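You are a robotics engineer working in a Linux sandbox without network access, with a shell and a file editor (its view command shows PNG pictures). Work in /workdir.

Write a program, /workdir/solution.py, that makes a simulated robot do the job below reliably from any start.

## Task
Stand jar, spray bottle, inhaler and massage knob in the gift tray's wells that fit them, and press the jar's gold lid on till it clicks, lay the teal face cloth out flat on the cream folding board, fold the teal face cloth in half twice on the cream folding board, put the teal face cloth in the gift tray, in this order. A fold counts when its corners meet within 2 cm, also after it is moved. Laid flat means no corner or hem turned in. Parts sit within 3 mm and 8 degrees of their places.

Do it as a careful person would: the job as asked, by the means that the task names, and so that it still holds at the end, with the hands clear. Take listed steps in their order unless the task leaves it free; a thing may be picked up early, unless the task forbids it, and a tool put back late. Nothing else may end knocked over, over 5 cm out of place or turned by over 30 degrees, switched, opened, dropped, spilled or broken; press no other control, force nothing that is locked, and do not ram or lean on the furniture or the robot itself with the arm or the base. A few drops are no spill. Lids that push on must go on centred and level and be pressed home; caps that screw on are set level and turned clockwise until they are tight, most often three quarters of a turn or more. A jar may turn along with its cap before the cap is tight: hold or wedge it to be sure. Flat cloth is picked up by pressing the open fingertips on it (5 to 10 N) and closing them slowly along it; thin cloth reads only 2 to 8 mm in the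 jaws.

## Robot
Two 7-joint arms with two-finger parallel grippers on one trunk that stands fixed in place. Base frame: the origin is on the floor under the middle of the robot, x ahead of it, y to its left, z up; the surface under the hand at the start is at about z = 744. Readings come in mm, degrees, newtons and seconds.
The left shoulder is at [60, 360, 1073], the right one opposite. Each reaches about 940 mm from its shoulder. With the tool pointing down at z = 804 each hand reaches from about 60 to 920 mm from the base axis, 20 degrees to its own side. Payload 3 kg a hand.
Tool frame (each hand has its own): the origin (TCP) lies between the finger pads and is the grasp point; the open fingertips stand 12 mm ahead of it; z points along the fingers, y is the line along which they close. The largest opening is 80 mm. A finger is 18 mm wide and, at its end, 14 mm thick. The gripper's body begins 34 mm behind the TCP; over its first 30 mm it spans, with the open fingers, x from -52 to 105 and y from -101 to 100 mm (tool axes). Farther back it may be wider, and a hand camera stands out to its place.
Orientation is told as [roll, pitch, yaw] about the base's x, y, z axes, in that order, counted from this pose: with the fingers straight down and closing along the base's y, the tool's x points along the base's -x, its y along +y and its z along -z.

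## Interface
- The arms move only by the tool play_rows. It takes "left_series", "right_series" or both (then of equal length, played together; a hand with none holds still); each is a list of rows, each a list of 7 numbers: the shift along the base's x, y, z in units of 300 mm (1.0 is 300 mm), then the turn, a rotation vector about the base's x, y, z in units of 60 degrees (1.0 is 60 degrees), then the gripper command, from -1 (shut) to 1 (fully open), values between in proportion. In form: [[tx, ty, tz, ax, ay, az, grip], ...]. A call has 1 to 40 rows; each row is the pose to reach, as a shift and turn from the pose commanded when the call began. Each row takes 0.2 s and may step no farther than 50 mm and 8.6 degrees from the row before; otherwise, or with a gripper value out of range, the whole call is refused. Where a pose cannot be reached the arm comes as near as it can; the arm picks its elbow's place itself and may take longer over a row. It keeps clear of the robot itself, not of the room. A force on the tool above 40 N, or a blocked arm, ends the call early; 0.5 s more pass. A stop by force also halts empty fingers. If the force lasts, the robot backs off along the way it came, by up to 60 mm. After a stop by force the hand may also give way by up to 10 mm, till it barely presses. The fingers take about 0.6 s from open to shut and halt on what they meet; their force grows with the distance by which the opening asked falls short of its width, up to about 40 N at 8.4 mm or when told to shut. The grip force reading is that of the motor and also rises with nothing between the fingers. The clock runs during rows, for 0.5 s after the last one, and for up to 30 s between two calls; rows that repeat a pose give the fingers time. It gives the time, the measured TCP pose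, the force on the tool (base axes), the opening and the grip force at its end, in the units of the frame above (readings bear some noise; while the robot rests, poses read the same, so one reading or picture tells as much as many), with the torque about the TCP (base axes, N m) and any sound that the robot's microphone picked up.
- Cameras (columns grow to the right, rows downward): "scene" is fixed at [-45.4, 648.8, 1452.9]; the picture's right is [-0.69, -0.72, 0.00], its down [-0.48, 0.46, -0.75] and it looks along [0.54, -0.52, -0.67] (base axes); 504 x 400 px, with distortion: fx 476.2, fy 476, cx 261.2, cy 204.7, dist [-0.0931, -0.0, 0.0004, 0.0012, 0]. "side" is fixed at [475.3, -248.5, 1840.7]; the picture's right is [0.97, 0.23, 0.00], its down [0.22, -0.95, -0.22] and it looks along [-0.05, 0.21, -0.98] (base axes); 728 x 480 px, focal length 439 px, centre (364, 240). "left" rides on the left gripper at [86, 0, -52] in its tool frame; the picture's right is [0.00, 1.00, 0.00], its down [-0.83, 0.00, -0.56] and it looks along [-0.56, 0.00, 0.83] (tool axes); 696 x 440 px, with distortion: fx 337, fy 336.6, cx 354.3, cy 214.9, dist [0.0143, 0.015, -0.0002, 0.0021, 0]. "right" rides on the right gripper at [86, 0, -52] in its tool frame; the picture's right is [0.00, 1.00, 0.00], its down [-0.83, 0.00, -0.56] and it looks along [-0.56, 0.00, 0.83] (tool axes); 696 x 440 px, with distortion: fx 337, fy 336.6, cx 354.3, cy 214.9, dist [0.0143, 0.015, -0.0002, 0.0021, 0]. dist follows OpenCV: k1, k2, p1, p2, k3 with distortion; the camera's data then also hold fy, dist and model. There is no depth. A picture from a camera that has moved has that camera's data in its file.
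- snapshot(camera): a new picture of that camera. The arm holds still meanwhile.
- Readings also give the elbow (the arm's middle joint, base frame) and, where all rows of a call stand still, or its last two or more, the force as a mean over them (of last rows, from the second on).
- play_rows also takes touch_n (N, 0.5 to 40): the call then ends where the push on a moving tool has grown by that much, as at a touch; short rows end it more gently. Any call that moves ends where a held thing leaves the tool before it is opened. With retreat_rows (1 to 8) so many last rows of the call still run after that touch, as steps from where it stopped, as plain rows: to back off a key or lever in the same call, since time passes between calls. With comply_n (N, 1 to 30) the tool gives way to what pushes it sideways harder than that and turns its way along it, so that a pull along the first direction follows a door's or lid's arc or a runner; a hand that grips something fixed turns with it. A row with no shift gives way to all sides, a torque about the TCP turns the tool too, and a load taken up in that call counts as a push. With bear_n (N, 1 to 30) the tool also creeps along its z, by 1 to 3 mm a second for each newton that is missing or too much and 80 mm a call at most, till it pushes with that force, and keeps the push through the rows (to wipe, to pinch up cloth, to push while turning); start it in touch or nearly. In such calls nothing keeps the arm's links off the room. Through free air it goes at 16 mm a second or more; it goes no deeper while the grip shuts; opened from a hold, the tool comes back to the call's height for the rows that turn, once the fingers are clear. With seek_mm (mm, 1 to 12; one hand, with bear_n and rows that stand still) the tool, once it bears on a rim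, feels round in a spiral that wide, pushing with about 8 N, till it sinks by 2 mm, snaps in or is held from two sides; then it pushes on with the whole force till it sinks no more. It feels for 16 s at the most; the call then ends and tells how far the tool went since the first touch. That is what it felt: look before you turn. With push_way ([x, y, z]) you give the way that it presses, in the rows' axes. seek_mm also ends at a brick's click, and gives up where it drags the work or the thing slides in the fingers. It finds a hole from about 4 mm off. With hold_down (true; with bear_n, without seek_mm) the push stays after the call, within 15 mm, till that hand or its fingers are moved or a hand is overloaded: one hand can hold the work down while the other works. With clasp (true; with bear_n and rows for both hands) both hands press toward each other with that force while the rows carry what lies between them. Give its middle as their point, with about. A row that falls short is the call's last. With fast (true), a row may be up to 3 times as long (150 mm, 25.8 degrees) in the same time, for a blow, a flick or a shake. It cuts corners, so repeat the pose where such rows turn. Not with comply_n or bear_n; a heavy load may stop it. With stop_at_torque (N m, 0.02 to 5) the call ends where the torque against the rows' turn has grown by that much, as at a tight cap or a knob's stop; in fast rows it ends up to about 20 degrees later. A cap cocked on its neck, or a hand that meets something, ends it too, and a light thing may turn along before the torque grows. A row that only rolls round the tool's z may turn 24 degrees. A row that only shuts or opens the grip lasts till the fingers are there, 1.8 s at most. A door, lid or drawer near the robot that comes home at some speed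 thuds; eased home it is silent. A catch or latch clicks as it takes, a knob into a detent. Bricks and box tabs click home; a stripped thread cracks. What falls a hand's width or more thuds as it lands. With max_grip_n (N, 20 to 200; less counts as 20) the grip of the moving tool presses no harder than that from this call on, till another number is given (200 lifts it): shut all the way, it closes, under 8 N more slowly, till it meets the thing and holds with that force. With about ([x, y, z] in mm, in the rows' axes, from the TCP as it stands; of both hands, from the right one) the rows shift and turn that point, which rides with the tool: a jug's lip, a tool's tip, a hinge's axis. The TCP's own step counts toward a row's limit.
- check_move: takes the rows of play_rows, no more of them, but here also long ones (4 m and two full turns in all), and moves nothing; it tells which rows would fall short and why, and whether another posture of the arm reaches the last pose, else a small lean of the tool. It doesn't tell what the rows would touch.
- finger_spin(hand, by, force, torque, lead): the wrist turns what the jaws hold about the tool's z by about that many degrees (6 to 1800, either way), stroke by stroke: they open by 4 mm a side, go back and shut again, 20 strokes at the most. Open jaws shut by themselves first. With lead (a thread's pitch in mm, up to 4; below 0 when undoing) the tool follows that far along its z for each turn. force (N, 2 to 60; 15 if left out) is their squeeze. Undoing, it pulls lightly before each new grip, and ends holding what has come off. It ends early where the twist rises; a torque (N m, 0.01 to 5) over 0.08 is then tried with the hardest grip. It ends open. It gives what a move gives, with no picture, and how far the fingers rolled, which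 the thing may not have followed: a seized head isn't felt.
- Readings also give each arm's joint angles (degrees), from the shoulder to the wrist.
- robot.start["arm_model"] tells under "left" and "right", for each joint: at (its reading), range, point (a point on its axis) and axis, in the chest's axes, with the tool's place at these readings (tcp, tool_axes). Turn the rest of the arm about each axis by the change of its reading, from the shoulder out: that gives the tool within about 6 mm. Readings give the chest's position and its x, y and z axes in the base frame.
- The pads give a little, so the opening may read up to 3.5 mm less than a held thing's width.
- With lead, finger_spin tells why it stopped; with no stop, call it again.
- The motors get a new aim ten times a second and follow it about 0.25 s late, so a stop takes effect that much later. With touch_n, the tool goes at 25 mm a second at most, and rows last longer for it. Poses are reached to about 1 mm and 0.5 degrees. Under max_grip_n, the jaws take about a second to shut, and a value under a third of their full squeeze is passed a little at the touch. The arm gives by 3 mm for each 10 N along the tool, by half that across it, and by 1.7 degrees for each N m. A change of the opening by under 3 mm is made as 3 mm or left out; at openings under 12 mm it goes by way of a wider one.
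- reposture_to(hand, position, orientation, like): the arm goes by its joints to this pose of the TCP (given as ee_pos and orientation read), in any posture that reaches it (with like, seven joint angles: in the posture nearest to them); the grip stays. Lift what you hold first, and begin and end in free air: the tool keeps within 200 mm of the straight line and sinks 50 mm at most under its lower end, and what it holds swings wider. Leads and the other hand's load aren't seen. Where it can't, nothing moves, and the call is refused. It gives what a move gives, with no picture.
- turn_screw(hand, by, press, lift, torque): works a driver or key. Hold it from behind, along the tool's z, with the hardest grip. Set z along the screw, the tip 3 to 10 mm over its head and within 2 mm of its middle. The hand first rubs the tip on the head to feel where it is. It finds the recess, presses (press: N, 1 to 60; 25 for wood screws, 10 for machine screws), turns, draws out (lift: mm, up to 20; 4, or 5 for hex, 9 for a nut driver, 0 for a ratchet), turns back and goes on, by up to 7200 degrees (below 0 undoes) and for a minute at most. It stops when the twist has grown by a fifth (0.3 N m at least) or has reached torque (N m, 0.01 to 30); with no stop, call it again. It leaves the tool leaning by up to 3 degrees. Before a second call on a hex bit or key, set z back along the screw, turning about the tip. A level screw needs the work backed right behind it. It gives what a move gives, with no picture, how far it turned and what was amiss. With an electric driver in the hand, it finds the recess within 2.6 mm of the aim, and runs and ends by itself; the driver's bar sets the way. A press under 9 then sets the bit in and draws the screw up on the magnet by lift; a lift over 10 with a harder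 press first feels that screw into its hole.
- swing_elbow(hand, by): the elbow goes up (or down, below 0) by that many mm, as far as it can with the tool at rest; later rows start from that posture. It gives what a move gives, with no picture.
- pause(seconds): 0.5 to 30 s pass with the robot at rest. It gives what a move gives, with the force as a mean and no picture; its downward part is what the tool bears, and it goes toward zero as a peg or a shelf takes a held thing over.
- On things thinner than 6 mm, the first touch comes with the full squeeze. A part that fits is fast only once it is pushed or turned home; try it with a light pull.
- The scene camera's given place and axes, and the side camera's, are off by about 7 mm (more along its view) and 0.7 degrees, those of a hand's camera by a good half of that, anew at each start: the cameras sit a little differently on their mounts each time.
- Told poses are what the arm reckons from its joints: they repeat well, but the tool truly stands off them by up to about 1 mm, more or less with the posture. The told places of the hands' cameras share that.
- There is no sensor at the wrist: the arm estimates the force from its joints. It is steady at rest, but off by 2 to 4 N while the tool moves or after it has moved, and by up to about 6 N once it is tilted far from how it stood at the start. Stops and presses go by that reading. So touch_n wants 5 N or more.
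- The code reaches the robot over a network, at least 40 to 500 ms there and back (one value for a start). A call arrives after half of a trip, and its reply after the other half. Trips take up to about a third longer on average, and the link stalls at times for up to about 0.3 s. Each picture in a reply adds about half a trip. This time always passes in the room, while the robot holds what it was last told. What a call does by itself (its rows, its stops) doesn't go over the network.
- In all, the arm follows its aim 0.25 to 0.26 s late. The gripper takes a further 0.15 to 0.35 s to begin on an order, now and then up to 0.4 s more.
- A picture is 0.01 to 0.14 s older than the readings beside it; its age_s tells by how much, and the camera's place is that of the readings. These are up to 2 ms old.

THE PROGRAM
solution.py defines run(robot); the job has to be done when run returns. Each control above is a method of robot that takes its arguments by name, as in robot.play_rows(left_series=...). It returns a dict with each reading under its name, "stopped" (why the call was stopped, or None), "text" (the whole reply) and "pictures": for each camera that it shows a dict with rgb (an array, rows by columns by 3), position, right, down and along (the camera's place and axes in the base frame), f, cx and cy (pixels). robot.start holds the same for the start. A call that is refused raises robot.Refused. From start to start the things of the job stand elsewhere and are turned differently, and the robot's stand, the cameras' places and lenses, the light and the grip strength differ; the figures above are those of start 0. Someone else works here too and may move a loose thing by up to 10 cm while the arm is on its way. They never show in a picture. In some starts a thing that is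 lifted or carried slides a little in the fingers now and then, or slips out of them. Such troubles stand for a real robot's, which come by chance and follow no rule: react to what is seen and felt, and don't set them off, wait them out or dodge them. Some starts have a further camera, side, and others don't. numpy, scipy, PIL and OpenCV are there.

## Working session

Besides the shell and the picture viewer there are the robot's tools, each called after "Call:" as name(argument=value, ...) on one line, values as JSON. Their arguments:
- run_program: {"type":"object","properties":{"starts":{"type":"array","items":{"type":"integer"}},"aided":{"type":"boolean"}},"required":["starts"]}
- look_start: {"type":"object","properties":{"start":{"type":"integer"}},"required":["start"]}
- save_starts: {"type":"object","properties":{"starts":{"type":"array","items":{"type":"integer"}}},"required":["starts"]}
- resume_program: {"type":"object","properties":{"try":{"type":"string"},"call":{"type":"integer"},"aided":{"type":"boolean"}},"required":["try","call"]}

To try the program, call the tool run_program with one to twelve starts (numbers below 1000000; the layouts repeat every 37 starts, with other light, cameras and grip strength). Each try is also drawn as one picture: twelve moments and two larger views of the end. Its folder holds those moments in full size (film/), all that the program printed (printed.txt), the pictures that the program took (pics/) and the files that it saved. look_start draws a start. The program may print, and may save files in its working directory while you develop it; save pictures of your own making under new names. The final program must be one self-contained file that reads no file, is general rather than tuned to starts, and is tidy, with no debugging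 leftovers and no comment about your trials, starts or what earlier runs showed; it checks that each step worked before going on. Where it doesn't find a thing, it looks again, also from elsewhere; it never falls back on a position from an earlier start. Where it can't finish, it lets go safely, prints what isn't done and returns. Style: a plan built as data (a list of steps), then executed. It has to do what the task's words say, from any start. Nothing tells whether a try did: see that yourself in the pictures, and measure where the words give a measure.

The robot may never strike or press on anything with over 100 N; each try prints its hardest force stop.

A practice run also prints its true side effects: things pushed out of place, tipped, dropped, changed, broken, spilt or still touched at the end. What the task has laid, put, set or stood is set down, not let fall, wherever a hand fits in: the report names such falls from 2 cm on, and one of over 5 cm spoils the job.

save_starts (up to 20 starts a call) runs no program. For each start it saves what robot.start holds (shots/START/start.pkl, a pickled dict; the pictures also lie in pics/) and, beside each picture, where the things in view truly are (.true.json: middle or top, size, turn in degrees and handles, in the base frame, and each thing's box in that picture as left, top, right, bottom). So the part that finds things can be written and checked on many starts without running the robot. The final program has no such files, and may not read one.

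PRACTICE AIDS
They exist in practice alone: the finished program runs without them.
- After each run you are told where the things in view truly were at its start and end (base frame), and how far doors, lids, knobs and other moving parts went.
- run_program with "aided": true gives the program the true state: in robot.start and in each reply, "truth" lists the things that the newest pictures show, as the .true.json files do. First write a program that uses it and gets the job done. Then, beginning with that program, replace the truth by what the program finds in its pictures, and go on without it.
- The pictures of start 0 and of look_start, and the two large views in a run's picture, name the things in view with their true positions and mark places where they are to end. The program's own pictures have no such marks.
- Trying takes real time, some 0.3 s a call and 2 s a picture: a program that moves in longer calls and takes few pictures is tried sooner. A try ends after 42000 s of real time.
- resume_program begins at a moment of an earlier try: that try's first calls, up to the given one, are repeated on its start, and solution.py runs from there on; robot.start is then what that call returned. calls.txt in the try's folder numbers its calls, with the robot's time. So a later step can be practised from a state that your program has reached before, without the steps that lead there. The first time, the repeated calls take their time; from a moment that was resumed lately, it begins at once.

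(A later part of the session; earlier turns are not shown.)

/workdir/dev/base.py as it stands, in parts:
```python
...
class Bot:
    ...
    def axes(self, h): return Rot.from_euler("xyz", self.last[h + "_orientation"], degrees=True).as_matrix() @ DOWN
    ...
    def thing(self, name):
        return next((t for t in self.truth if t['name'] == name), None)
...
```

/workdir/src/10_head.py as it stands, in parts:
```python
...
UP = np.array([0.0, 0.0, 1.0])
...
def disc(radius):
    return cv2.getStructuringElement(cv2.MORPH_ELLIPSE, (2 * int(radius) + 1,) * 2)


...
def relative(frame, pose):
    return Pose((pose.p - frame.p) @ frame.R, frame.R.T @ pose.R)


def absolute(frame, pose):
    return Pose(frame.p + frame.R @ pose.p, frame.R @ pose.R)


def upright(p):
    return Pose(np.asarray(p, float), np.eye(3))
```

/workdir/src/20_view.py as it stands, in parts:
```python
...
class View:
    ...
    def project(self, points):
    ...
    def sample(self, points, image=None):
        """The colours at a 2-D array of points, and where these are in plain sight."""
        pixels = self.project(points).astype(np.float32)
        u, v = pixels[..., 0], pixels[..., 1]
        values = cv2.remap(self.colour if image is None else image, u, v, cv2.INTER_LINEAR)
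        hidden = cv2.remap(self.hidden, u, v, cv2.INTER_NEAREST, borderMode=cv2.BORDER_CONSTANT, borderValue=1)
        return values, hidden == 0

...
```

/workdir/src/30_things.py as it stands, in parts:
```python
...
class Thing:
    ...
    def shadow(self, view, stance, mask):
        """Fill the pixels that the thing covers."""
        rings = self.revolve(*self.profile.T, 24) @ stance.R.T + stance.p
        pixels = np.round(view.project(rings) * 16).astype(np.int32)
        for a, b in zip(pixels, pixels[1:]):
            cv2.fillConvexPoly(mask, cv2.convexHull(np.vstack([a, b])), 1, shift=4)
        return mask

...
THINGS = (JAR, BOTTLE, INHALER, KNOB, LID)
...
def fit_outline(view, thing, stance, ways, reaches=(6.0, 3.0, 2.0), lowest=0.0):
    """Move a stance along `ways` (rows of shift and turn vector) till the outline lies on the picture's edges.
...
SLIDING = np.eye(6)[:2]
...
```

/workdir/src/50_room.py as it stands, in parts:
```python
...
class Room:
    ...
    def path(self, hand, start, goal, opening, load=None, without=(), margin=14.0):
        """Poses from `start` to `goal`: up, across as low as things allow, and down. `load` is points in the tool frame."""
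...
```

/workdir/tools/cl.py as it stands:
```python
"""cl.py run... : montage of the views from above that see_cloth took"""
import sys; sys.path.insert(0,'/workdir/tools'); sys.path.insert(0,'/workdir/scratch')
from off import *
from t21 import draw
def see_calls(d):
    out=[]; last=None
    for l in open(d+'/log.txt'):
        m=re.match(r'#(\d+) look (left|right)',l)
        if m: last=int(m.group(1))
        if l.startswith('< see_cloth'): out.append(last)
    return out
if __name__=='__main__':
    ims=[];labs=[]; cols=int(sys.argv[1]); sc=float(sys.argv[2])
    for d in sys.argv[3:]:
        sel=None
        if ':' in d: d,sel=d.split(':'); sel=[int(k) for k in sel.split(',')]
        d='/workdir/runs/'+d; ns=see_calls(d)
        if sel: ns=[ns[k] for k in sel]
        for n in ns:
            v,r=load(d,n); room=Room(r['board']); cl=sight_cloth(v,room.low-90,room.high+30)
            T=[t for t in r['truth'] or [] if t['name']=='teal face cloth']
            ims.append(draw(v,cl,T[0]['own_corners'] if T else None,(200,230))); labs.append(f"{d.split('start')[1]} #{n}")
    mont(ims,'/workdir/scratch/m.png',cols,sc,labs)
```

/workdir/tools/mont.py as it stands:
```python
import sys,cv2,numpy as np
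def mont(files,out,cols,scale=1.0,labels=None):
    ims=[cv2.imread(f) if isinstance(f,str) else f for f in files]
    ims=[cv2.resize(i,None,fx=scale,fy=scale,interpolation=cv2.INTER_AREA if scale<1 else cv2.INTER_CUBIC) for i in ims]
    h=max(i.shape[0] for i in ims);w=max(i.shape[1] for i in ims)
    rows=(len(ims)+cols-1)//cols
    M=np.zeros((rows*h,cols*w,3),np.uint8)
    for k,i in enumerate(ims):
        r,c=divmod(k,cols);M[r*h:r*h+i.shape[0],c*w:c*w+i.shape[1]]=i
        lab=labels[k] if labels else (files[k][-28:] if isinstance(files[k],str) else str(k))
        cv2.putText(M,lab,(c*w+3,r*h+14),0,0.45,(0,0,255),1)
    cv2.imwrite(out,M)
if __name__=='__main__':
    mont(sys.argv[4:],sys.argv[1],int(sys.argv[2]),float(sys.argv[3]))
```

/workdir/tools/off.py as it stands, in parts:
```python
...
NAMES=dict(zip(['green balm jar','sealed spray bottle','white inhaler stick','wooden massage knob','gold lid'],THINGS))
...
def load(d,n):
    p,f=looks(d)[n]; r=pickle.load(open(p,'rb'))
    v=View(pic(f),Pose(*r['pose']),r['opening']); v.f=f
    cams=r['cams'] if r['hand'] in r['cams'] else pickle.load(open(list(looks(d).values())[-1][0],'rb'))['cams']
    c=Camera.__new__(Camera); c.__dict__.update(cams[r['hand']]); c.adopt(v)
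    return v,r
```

View /workdir/scratch/m.png

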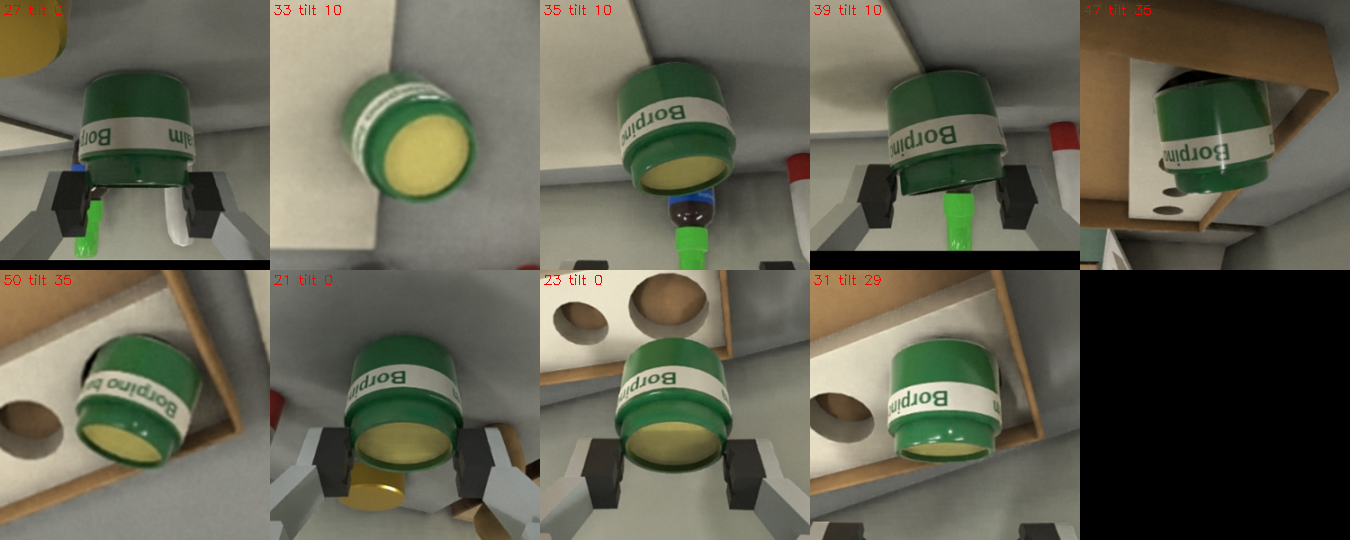

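```bash
cd /workdir; cat > scratch/t32.py <<'E'
import sys; sys.path.insert(0,'tools')
from off import *
def gradients(view):
    c=view.colour*np.float32([1.5,1.5,1])
    return np.stack([ndimage.gaussian_filter(c,(1.2,1.2,0),order=o) for o in ((0,1,0),(1,0,0))],-1)
def features(view,thing,stance):
    g=gradients(view); strength=np.linalg.norm(g.reshape(g.shape[:2]+(6,)),axis=-1)
    own=cv2.dilate(thing.shadow(view,stance,np.zeros_like(view.hidden)),disc(3))
    rows,cols=np.nonzero((own>0)&(view.hidden==0)&(strength>0.012))
    keep=slice(None,None,max(len(rows)//1500,1)); rows,cols=rows[keep],cols[keep]
    px=np.column_stack([cols,rows]).astype(float)
    surf=(thing.surface@stance.R.T+stance.p).reshape(-1,3); nrm=(thing.normals@stance.R.T).reshape(-1,3)
    surf=surf[((view.place-surf)*nrm).sum(1)>0]
    near=surf[cKDTree(view.project(surf)).query(px,k=4)[1]]
    depth=((near-view.place)@view.axes[:,2]).min(1)
    flat=cv2.undistortPoints(px.reshape(-1,1,2),view.lens,view.distortion).reshape(-1,2)
    pts=view.place+(np.column_stack([flat,np.ones(len(flat))])*depth[:,None])@view.axes.T
    return (pts-stance.p)@stance.R, g[rows,cols]
def scan(view,stance,feat,drops):
    pts,g0=feat; g=gradients(view).reshape(view.hidden.shape+(6,))
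    P=(pts@stance.R.T+stance.p)[None]-drops[:,None,None]*stance.R[:,2]
    a,seen=view.sample(P,np.ascontiguousarray(g[...,:3])); b,_=view.sample(P,np.ascontiguousarray(g[...,3:]))
    now=np.concatenate([a,b],-1); ref=g0.reshape(-1,6)
    u=ref/np.sqrt((ref**2).sum(-1,keepdims=True)+0.02**2); w=now/np.sqrt((now**2).sum(-1,keepdims=True)+0.02**2)
    return (((u*w).sum(-1)**2)*seen).mean(1)/((u*u).sum(-1)**2).mean()
if __name__=='__main__':
    drops=np.arange(-3,22,0.5); by={t.name:t for t in THINGS}; cache={}
    for d,n0,n1,name,dd,tilt in pickle.load(open('scratch/pairs.pkl','rb')):
        th=by[name]
        if (d,n0) not in cache:
            v0,r=load(d,n0); t=[t for t in r['truth'] if NAMES.get(t['name']) is th][0]
            st=upright(np.array(t['centre'])-th.height/2*UP); st=fit_outline(v0,th,st,SLIDING,(3.,2.))[0]
            cache[d,n0]=(features(v0,th,st),relative(v0.hand,st),t['tilt'])
        feat,held,t0=cache[d,n0]; v1,r=load(d,n1)
        s=scan(v1,absolute(v1.hand,held),feat,drops); k=s.argmax(); true=-dd@held.R[:,2]
        second=s[np.abs(drops-drops[k])>2].max()
        flag='  <<<' if abs(drops[k]-true)>1.3 else ''
        if flag or abs(true)>1.5 or s[k]<0.3 or second>0.7*s[k]: print(d[5:],n0,n1,name,len(feat[0]),f'true {true:.1f} est {drops[k]:.1f} score {s[k]:.2f} second {second:.2f} at0 {s[6]:.2f} tilt {t0} {tilt}',flag)
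E
python3 scratch/t32.py
```

```text
010_start0 47 49 inhaler 1888 true -0.7 est -1.0 score 0.51 second 0.39 at0 0.48 tilt 1 1 
010_start0 60 62 massage knob 1640 true -1.1 est 0.5 score 0.37 second 0.27 at0 0.36 tilt 1 2   <<<
010_start28 25 27 jar 1629 true 1.8 est 2.0 score 0.63 second 0.33 at0 0.36 tilt 0 0 
010_start28 77 79 inhaler 1972 true -0.0 est 0.5 score 0.81 second 0.68 at0 0.78 tilt 0 0 
010_start8 69 71 inhaler 2149 true -0.0 est 0.5 score 0.70 second 0.49 at0 0.66 tilt 0 0 
013_start0 52 54 inhaler 1893 true 0.4 est 0.5 score 0.57 second 0.43 at0 0.56 tilt 1 2 
013_start0 65 67 massage knob 1707 true -0.3 est 0.5 score 0.40 second 0.31 at0 0.40 tilt 1 0 
013_start1 85 87 inhaler 1560 true 0.7 est 1.0 score 0.75 second 0.55 at0 0.70 tilt 0 0 
013_start1 132 134 massage knob 1732 true -0.1 est 1.5 score 0.43 second 0.30 at0 0.34 tilt 0 0   <<<
013_start17 21 23 jar 1669 true 3.9 est 3.5 score 0.74 second 0.50 at0 0.45 tilt 0 0 
013_start17 21 25 jar 1669 true 4.1 est 3.5 score 0.73 second 0.50 at0 0.43 tilt 0 3 
013_start17 50 52 inhaler 1965 true 0.0 est 0.0 score 0.69 second 0.50 at0 0.69 tilt 0 0 
013_start17 106 113 gold lid 1592 true -5.1 est -3.0 score 0.30 second 0.21 at0 0.20 tilt 0 19   <<<
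013_start17 106 115 gold lid 1592 true -5.9 est -3.0 score 0.31 second 0.22 at0 0.22 tilt 0 21   <<<
013_start17 127 131 gold lid 1526 true 1.7 est 1.0 score 0.66 second 0.35 at0 0.56 tilt 0 32 
013_start17 177 183 gold lid 1913 true 6.0 est 5.0 score 0.84 second 0.42 at0 0.25 tilt 0 1 
013_start17 177 185 gold lid 1913 true 5.5 est 5.0 score 0.76 second 0.41 at0 0.24 tilt 0 7 
013_start17 195 201 gold lid 1839 true 5.0 est 5.0 score 0.68 second 0.56 at0 0.27 tilt 0 4 
013_start17 195 203 gold lid 1839 true 4.9 est 5.0 score 0.63 second 0.55 at0 0.25 tilt 0 5 
013_start17 213 219 gold lid 1863 true 2.1 est 1.5 score 0.86 second 0.34 at0 0.51 tilt 0 0 
013_start28 147 151 inhaler 1913 true -0.1 est 0.0 score 0.81 second 0.59 at0 0.81 tilt 0 0 
013_start34 45 47 jar 1614 true 3.6 est 3.5 score 0.79 second 0.46 at0 0.42 tilt 0 1 
013_start34 45 49 jar 1614 true 4.3 est 4.0 score 0.72 second 0.46 at0 0.38 tilt 0 3 
013_start34 105 107 inhaler 1705 true 0.3 est 0.0 score 0.62 second 0.45 at0 0.62 tilt 0 1 
013_start8 59 61 inhaler 1644 true 0.2 est 0.0 score 0.67 second 0.52 at0 0.67 tilt 0 1 
013_start8 73 75 inhaler 2144 true 0.4 est 1.0 score 0.69 second 0.51 at0 0.63 tilt 0 0 
013_start8 73 77 inhaler 2144 true -0.3 est 0.0 score 0.78 second 0.56 at0 0.78 tilt 0 2 
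```

```bash
cd /workdir; for s in 0 1 8 17 34; do echo "== $s"; grep -E "^(< see_cloth|> handle|< pinch False|pinch error None)" runs/013_start$s/log.txt | sed 's/< see_cloth Cloth//; s/> handle //' | cut -c1-170; done; python3 tools/cl.py 7 0.48 013_start0 013_start1 013_start8 013_start17 013_start34
```

```text
== 0
(area 0.32 whole True [395.1 246.7]130/40 [434.2 507. ]-177/-87 [396.6 511.6]-21/-111)
H(84,l[430.4 502.8]-132 n8) 3
(area 0.47 whole True [578.1 333.8]-150/-60 [447.9 258.1]12/-78)
H(161,l[452.7 255.1]-33 n8) 3
(area 0.47 whole True [514.1 323.5]-20/-110 [647.7 291.9]149/-121)
H(173,l[516.4 318.4]-65 n8) 3
(area 0.32 whole True [518.   59.7]72/162 [616.1 311.5]-100/170)
H(233,l[613.7 297.7]170 r[522.3  73. ]162 n7) 3
(area 0.54 whole True [ 614.3 -119.6]51/141 [637.3 -93.6]-135/135 [602.2 223.6]-58/-148 [412.7  10.3]-26/64)
H(325,l[590.3 216.2]-58 r[418.9  22.9]-26 n7) 3
(area 0.73 whole True [677.5 -74.3]-165/105 [624.9 196.6]-174/-84 [503.9 209.4]-31/-121)
H(355,l[504.2 208.1]-75 r[595.7 -86.9]85 n7) 3
(area 0.50 whole True [611.2 239.1]147/-123 [406.9  28.9]-37/53 [ 593.1 -115.8]50/140 [587.3 258.5]-46/-136)
H(238,l[577.3 248.8]-46 r[415.3  40.1]-37 n7) 3
== 1
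(area 0.29 whole True [667.3 419.5]123/-147 [652.3 300.3]-166/104)
H(108,l[647.4 303.2]149 n8) 3
< pinch False
(area 0.31 whole True [669.  421.3]130/-140 [663.3 291. ]-167/103)
H(93,l[663.3 421.8]175 n8) 3
(area 0.53 whole True [578.6 -33.8]9/99 [815.3 131.3]-140/130 [698.  292.2]8/-82 [796.4 323.5]-178/-88)
H(265,l[804.5 122.4]130 r[592.5 -31.7]99 n7) 3
(area 1.07 whole False [847.2 -99.9]83/173 [842.6 190.7]-85/-175)
H(335,l[563.9 191.3]-45 r[788.  -99.2]95 n7) 3
(area 0.59 whole True [602.7  64.2]56/-34 [599.9 117.5]-57/33)
H(166,l[605.5 116.3]-12 n8) 3
(area 0.39 whole True [726.3 337. ]-37/-127 [862.3 207.5]128/-142 [776.8 334.2]-144/-54)
H(172,l[775.9 328.6]-99 n8) 3
(area 0.42 whole True [750.1 354.3]-59/-149 [843.1 250.5]-92/178)
H(172,l[748.7 348.8]-104 n8) 3
== 8
(area 0.31 whole True [542.6 322.9]172/82 [577.3 496.9]135/-135)
H(89,l[571.6 496.8]-180 n8) 3
(area 0.56 whole True [605.1 408.8]3/-87 [470.1  83.3]-12/78 [678.5 425.1]-167/-77)
H(296,l[675.3 422.7]-125 r[492.1 176.1]-20 n7) 3
(area 0.59 whole True [501.6 141.9]50/-40 [648.7 -45.6]130/40)
H(312,l[687.4 366.3]-100 r[589.4  29.1]35 n7) 3
(area 0.50 whole True [533.2 181.5]-44/46 [676.  -11.4]36/126 [690.1 393.2]-134/-44 [647.7  23.8]44/-46)
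H(387,l[688.9 387.4]-85 r[709.9  17.3]150 n7) 3
(area 0.45 whole True [696.8 416.7]-156/-66)
H(154,l[694.8 411.5]-111 n8) 3
(area 0.56 whole True [495.7  77.7]83/-7 [682.9 429. ]-153/-63 [511.5 319. ]21/-69)
H(295,l[681.4 425.3]-105 r[514.4 170.1]-15 n7) 3
(area 0.53 whole True [517.5 150.1]-41/49 [675.4 354.1]-127/-37 [568.4  80.1]82/-8)
H(303,l[666.9 343. ]-37 r[570.4  94. ]-8 n7) 3
== 17
(area 0.28 whole True [613.6 701.9]130/-140 [431.1 571.8]-45/45)
H(82,l[436.7 571.8]-0 n8) 3
(area 0.37 whole True [572.8 525.3]13/-77)
H(168,l[577.6 522.3]-32 n8) 3
(area 0.58 whole True [684.7 369.7]101/-169 [519.5 228.3]144/54 [688.6 569.2]-75/-165 [711.1 496.4]113/-157)
H(356,l[671. 367.]101 r[527.7 239.7]144 n7) 3
< pinch False
(area 0.59 whole True [519.6 228.2]144/54 [688.6 569.2]-75/-165 [685.  369.8]102/-168 [711.1 496.3]115/-155)
H(373,l[686.8 565.7]-115 r[467.9 266.7]35 n7) 3
(area 0.58 whole True [506.2 393.4]35/-55 [503.3 333.2]-43/47 [671.8 147. ]38/128 [682.9 558.8]-38/-128 [720.1 531.2]145/-125)
H(382,l[674.3 547.7]-38 r[512.9 343.4]-43 n7) 3
(area 1.08 whole False [745.9 398.6]177/-93 [747.8 108.8]179/89)
H(397,l[460.6 396.8]-40 r[652.3 106.1]95 n7) 3
< pinch False
(area 1.02 whole False [734.5 409.8]-180/-90 [741.8 111.8]179/89)
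H(83,l[737.9 115.8]134 n8) 3
== 34
(area 0.31 whole True [541.4 290.7]152/62)
H(100,l[539.7 296.1]107 n8) 3
(area 0.35 whole True [557.6 279.7]162/72 [425.  341.2]-36/54)
H(94,l[555.  284.8]117 n8) 3
(area 0.59 whole False [472.3 -20.1]118/28 [691.3 192.5]134/-136)
H(281,l[659.  331.8]-85 r[555.5  24.9]115 n7) 3
(area 0.73 whole True [ 626.8 -127.6]128/38)
H(341,l[707.  266.4]-125 r[569.3 -51.2]35 n7) 3
(area 0.62 whole True [ 667.6 -126.2]41/131 [484.1 105.3]39/-51)
H(333,l[492.8  94.4]39 r[ 658.5 -115.7]41 n7) 3
(area 1.08 whole False [755.7 191.5]176/-94 [744.7 -99.6]179/89)
H(271,l[467.3 207.4]-40 r[650.  -97.7]90 n7) 3
(area 0.60 whole True [506.9 118.2]33/-57 [ 667.9 -130.5]36/126 [724.5 260.4]154/-116 [688.  281.8]-34/-124 [516.5  52.3]-30/60)
H(319,l[680.2 270.2]-34 r[523.5  64.4]-30 n7) 3
```

View /workdir/scratch/m.png

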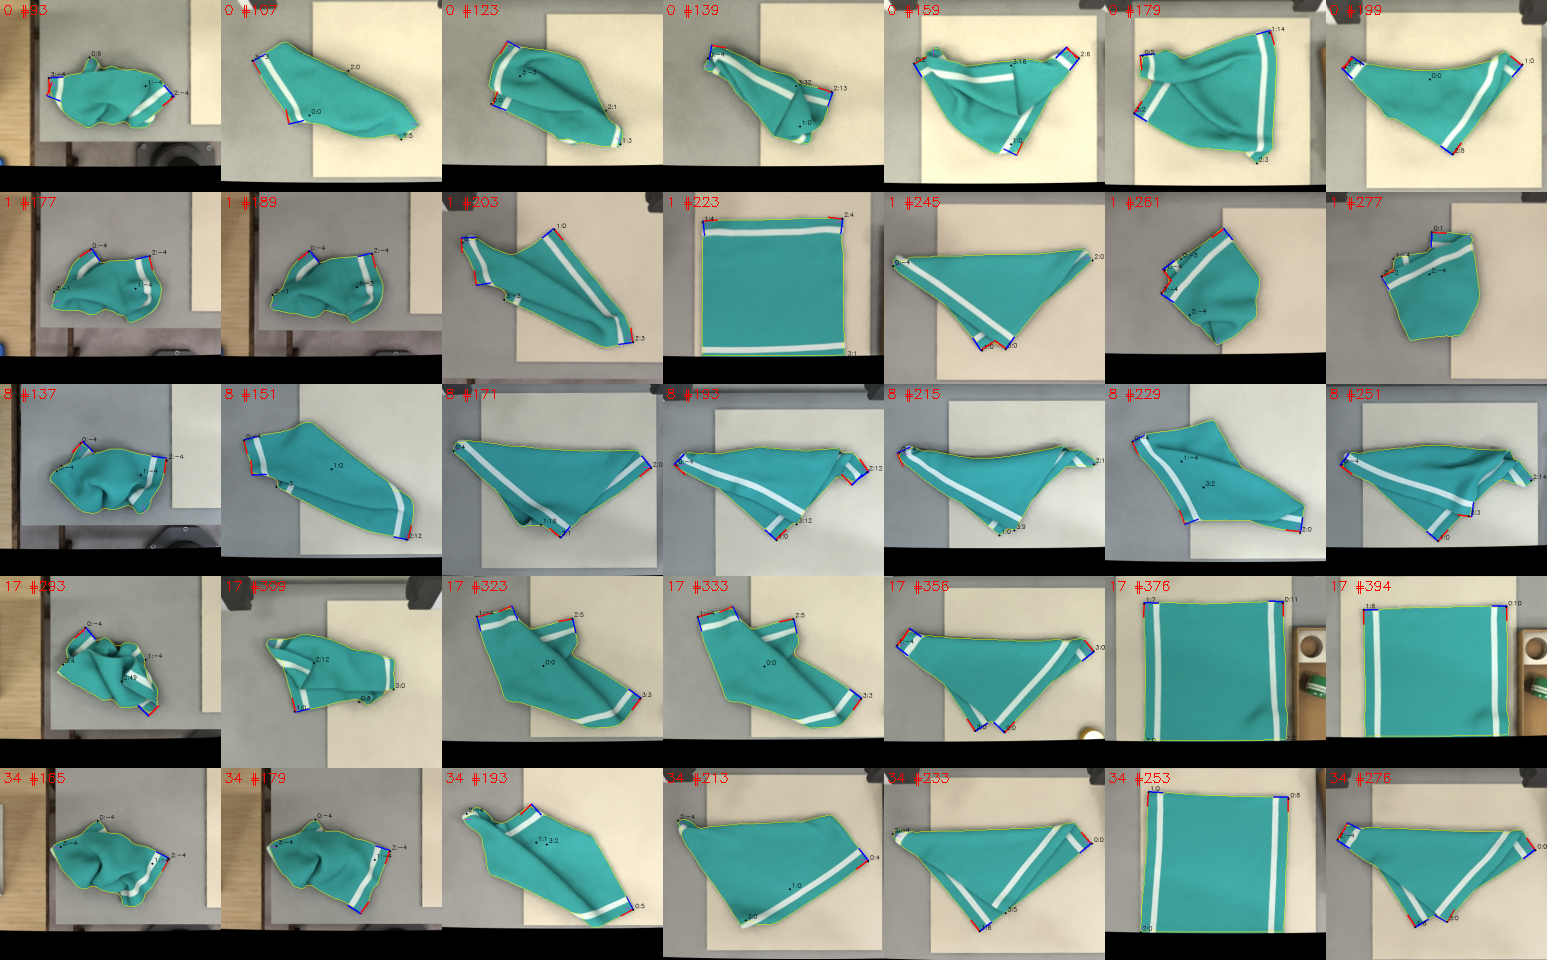

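```bash
cd /workdir; f(){ awk "/^#$2 /,/^#$3 /" runs/013_start$1/log.txt | sed 's/(\[[^)]*)//; s/; the commanded.*//' | cut -c1-190; echo; }; f 0 93 123; f 34 165 179; f 1 245 261
```

```text
#93 look left 
< see_cloth Cloth(area 0.32 whole True [395.1 246.7]130/40 [434.2 507. ]-177/-87 [396.6 511.6]-21/-111)
> handle H(84,l[430.4 502.8]-132 n8) 3
> pinch H(84,l[430.4 502.8]-132 n8)
#94 [151.2 +12s] 11  L [419.6, 490.9, 845.9] [-3.9, 0.3, -42.1] w40.1 g0.1 F[-0.9, 0.8, 0.3] 
#95 look left 
pinch error [1.  0.5]
#96 [152.5 +3s] 3  L [420.5, 491.5, 777.6] [-4.1, -0.2, -42.2] w40.1 g0.1 F[0.0, 2.4, 2.0] 
#97 [154.4 +13s] 2 {'touch_n': 5} L [420.8, 492.4, 755.5] [-4.0, 0.3, -42.1] w40.1 g0.1 F[1.2, 0.6, 2.3] stopped in row 2 (left hand): the force on the tool changed by as much as was asked
#98 [166.5 +87s] 6 {'bear_n': 6} L [420.6, 491.2, 754.6] [-4.0, 0.2, -42.5] w8.0 g3.9 F[-2.1, 1.6, 6.1] 
< pinch True
#99 [173.1 +83s] 30  L [356.6, -99.2, 1172.8] [0.2, -0.1, -28.3] w4.8 g36.3 F[-0.2, 0.5, -0.4] 
#100 [174.7 +27s] 5  L [355.9, -100.1, 1174.6] [-0.3, 0.1, -27.8] w4.8 g36.4 F[-0.8, 0.5, -1.4] 
#101 [179.7 +60s] 22  L [573.5, 306.8, 777.1] [0.1, 0.1, -28.0] w4.8 g36.3 F[-0.2, -0.9, -0.7] 
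#102 look left 
> release {'left': [Pose(p=array, R=array([[-0.7,  0.7, -0. ],
       [ 0.7,  0.7, -0.1],
       [ 0. , -0.1, -1. ]])), Pose(p=array([416.9, 488. , 40.00
#103 [181.0 +14s] 1  L [573.7, 306.9, 777.9] [0.1, 0.1, -28.0] w39.7 g0.0 F[-0.2, -0.4, -0.5] 
#104 [182.5 +5s] 5  L [572.7, 306.7, 868.0] [0.1, 0.1, -28.0] w39.7 g0.0 F[-1.2, 0.3, -0.6] 
< release None
< handle True
> see_cloth [471.7 115.1]
#105 [183.7 +4s] 3  L [573.0, 306.2, 919.2] [0.1, 0.1, -28.0] w39.7 g0.0 F[-0.8, -0.3, -1.7] 
#106 [186.0 +5s] 8  L [531.8, 114.9, 1063.8] [0.2, 21.8, 0.2] w79.8 g0.0 F[0.0, -0.5, 1.5] 
#107 look left 
< see_cloth Cloth(area 0.47 whole True [578.1 333.8]-150/-60 [447.9 258.1]12/-78)
> handle H(161,l[452.7 255.1]-33 n8) 3
> pinch H(161,l[452.7 255.1]-33 n8)
#108 [194.3 +24s] 12  L [466.6, 246.8, 846.0] [-3.9, 0.2, 56.9] w39.7 g0.0 F[0.4, 0.1, -0.9] 
#109 look left 
pinch error [ 2.6 -1.2]
#110 [195.6 +6s] 3  L [468.8, 244.7, 778.6] [-4.4, -0.2, 56.9] w39.7 g0.1 F[-1.0, -1.2, -0.7] 
#111 [197.5 +12s] 2 {'touch_n': 5} L [468.4, 245.0, 754.0] [-4.0, -0.3, 57.4] w39.7 g0.3 F[0.2, 1.7, 2.1] stopped in row 2 (left hand): the force on the tool changed by as much as was asked
#112 [205.1 +84s] 6 {'bear_n': 6} L [469.2, 244.3, 754.4] [-3.9, 0.1, 57.3] w6.1 g6.8 F[0.2, 0.6, 5.9] 
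< pinch True
#113 [210.6 +53s] 25  L [355.0, -99.5, 1171.7] [0.1, -0.3, -28.2] w5.3 g4.4 F[-1.1, 0.7, -0.6] 
#114 [212.2 +14s] 5  L [357.5, -100.0, 1173.2] [-0.3, 0.3, -28.1] w5.3 g3.7 F[-0.4, 0.7, -0.8] 
#115 [217.2 +43s] 22  L [572.8, 306.3, 777.9] [0.1, -0.2, -27.8] w5.3 g4.8 F[0.4, 2.2, 0.2] 
#116 look left 
> release {'left': [Pose(p=array, R=array([[-0.5, -0.8,  0.1],
       [-0.8,  0.5, -0. ],
       [-0. , -0.1, -1. ]])), Pose(p=array([469.4, 244.2, 40.00
#117 [218.4 +12s] 1  L [572.9, 306.6, 777.6] [0.1, -0.2, -27.7] w40.5 g0.0 F[0.1, 2.0, 0.1] 
#118 [220.0 +13s] 5  L [572.2, 306.9, 868.3] [0.2, -0.2, -27.7] w40.5 g0.0 F[0.3, -0.2, 0.0] 
< release None
< handle True
> see_cloth [471.7 115.1]
#119 [221.2 +3s] 3  L [572.1, 306.7, 919.5] [0.2, -0.2, -27.7] w40.5 g0.0 F[0.5, 2.0, -1.1] 
#120 [223.5 +5s] 8  L [532.4, 114.6, 1063.9] [0.2, 22.1, 0.1] w80.0 g0.1 F[-0.5, -0.8, 0.0] 
#121 look left 
#122 [225.0 +4s] 4  L [596.1, 201.5, 1063.3] [-0.2, 22.2, -0.1] w80.0 g0.0 F[-0.4, 0.2, 0.9] 
#123 look left 

#165 look left 
< see_cloth Cloth(area 0.31 whole True [541.4 290.7]152/62)
> handle H(100,l[539.7 296.1]107 n8) 3
> pinch H(100,l[539.7 296.1]107 n8)
#166 [308.9 +16s] 25  L [538.0, 316.4, 869.3] [-3.7, 0.7, -155.8] w40.0 g0.0 F[0.0, -0.2, 0.7] 
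#167 [310.2 +3s] 2  L [535.1, 311.3, 846.0] [-4.0, 0.0, -162.8] w40.0 g0.1 F[0.5, 0.5, 0.8] 
#168 look left 
pinch error [-1.  -2.7]
#169 [312.3 +5s] 3  L [535.1, 308.7, 777.7] [-3.9, 0.2, -163.2] w40.0 g0.1 F[0.0, 0.6, 0.5] 
#170 [314.3 +19s] 2 {'touch_n': 5} L [535.7, 309.5, 757.3] [-4.1, 0.3, -163.2] w40.0 g0.1 F[0.5, 0.3, 2.9] stopped in row 2 (left hand): the force on the tool changed by as much as was asked
#171 [317.9 +43s] 6 {'bear_n': 6} L [536.6, 310.1, 757.4] [-4.1, 0.2, -162.9] w3.1 g37.0 F[1.4, 0.5, 6.1] 
< pinch True
#172 [319.2 +16s] 25  L [533.6, 313.1, 805.7] [-1.5, -0.1, -163.0] w0.0 g21.2 F[0.7, -0.9, -0.2] stopped in row 3 (left hand): the held thing left the tool
#173 look left 
> release {'left': [Pose(p=array, R=array([[ 1. ,  0.3, -0. ],
       [ 0.3, -1. ,  0.1],
       [ 0. , -0.1, -1. ]])), Pose(p=array([533.9, 315.2, 40.00
#174 [321.4 +5s] 1  L [533.7, 313.1, 805.9] [-1.5, -0.1, -163.0] w40.0 g0.1 F[0.7, -1.1, 0.1] 
#175 [323.2 +5s] 5  L [533.7, 313.2, 895.9] [-1.5, -0.1, -163.0] w40.0 g0.0 F[1.0, -1.3, 0.3] 
< release None
< handle False
> see_cloth None
#176 [324.3 +3s] 1  L [533.3, 313.1, 905.9] [-1.5, -0.1, -163.0] w40.0 g0.1 F[1.0, -0.7, 0.1] 
#177 [329.8 +11s] 23  L [587.5, 410.2, 1063.5] [0.0, 20.7, -9.3] w80.1 g0.1 F[0.8, 0.1, 0.4] 
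#178 [331.1 +4s] 2  L [591.7, 416.2, 1063.5] [0.0, 22.1, -0.2] w80.1 g0.0 F[1.0, -0.8, 1.0] 
#179 look left 

#245 look left 
< see_cloth Cloth(area 0.59 whole True [602.7  64.2]56/-34 [599.9 117.5]-57/33)
> handle H(166,l[605.5 116.3]-12 n8) 3
> pinch H(166,l[605.5 116.3]-12 n8)
#246 [471.9 +22s] 16  L [622.2, 113.5, 850.2] [-4.0, 0.2, 77.9] w39.6 g0.1 F[1.8, -0.5, 0.3] 
#247 look left 
pinch error [-2.3  2. ]
#248 [473.4 +3s] 3  L [618.1, 113.2, 782.2] [-4.1, -0.2, 77.9] w39.6 g0.1 F[0.6, -0.7, 1.0] 
#249 [475.4 +16s] 2 {'touch_n': 5} L [618.8, 113.1, 762.2] [-4.2, -0.1, 78.0] w39.6 g0.3 F[0.4, 0.6, 1.5] stopped in row 2 (left hand): the force on the tool changed by as much as was asked
#250 [482.9 +86s] 6 {'bear_n': 6} L [620.0, 112.8, 761.9] [-4.2, 0.0, 78.2] w7.8 g5.8 F[1.2, 0.2, 6.0] 
< pinch True
#251 [488.2 +47s] 23  L [556.9, -99.7, 1169.9] [0.0, 0.1, -28.0] w6.8 g2.8 F[0.7, 1.5, -1.8] 
#252 [489.9 +13s] 5  L [557.4, -100.6, 1174.5] [0.0, 0.1, -27.9] w6.8 g2.9 F[-0.1, 1.1, -1.2] 
#253 [494.9 +40s] 22  L [774.1, 306.1, 777.5] [0.3, 0.0, -28.4] w6.8 g2.8 F[0.6, 0.3, 0.4] 
#254 look left 
> release {'left': [Pose(p=array, R=array([[-0.2, -1. ,  0.1],
       [-1. ,  0.2, -0. ],
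       [-0. , -0.1, -1. ]])), Pose(p=array([625. , 112.1, 40.00
#255 [496.5 +11s] 1  L [774.0, 306.1, 777.8] [0.3, -0.1, -28.4] w39.8 g0.1 F[1.1, 0.1, -0.1] 
#256 [498.2 +4s] 5  L [774.4, 305.6, 868.3] [0.4, -0.1, -28.4] w39.8 g0.1 F[0.2, 0.6, -0.9] 
< release None
< handle True
> see_cloth [673.  114.7]
#257 [499.5 +4s] 3  L [774.0, 305.8, 907.2] [0.4, 0.0, -28.4] w39.8 g0.0 F[-0.4, 1.1, -0.8] 
#258 [501.8 +6s] 8  L [663.0, 115.2, 1063.5] [0.2, 21.9, 0.0] w79.8 g0.0 F[-0.2, 0.8, 0.6] 
#259 look left 
#260 [504.1 +6s] 6  L [743.7, 225.6, 1074.8] [-0.5, 12.0, 0.0] w79.8 g0.0 F[-0.2, 0.8, -0.4] 
#261 look left 
```

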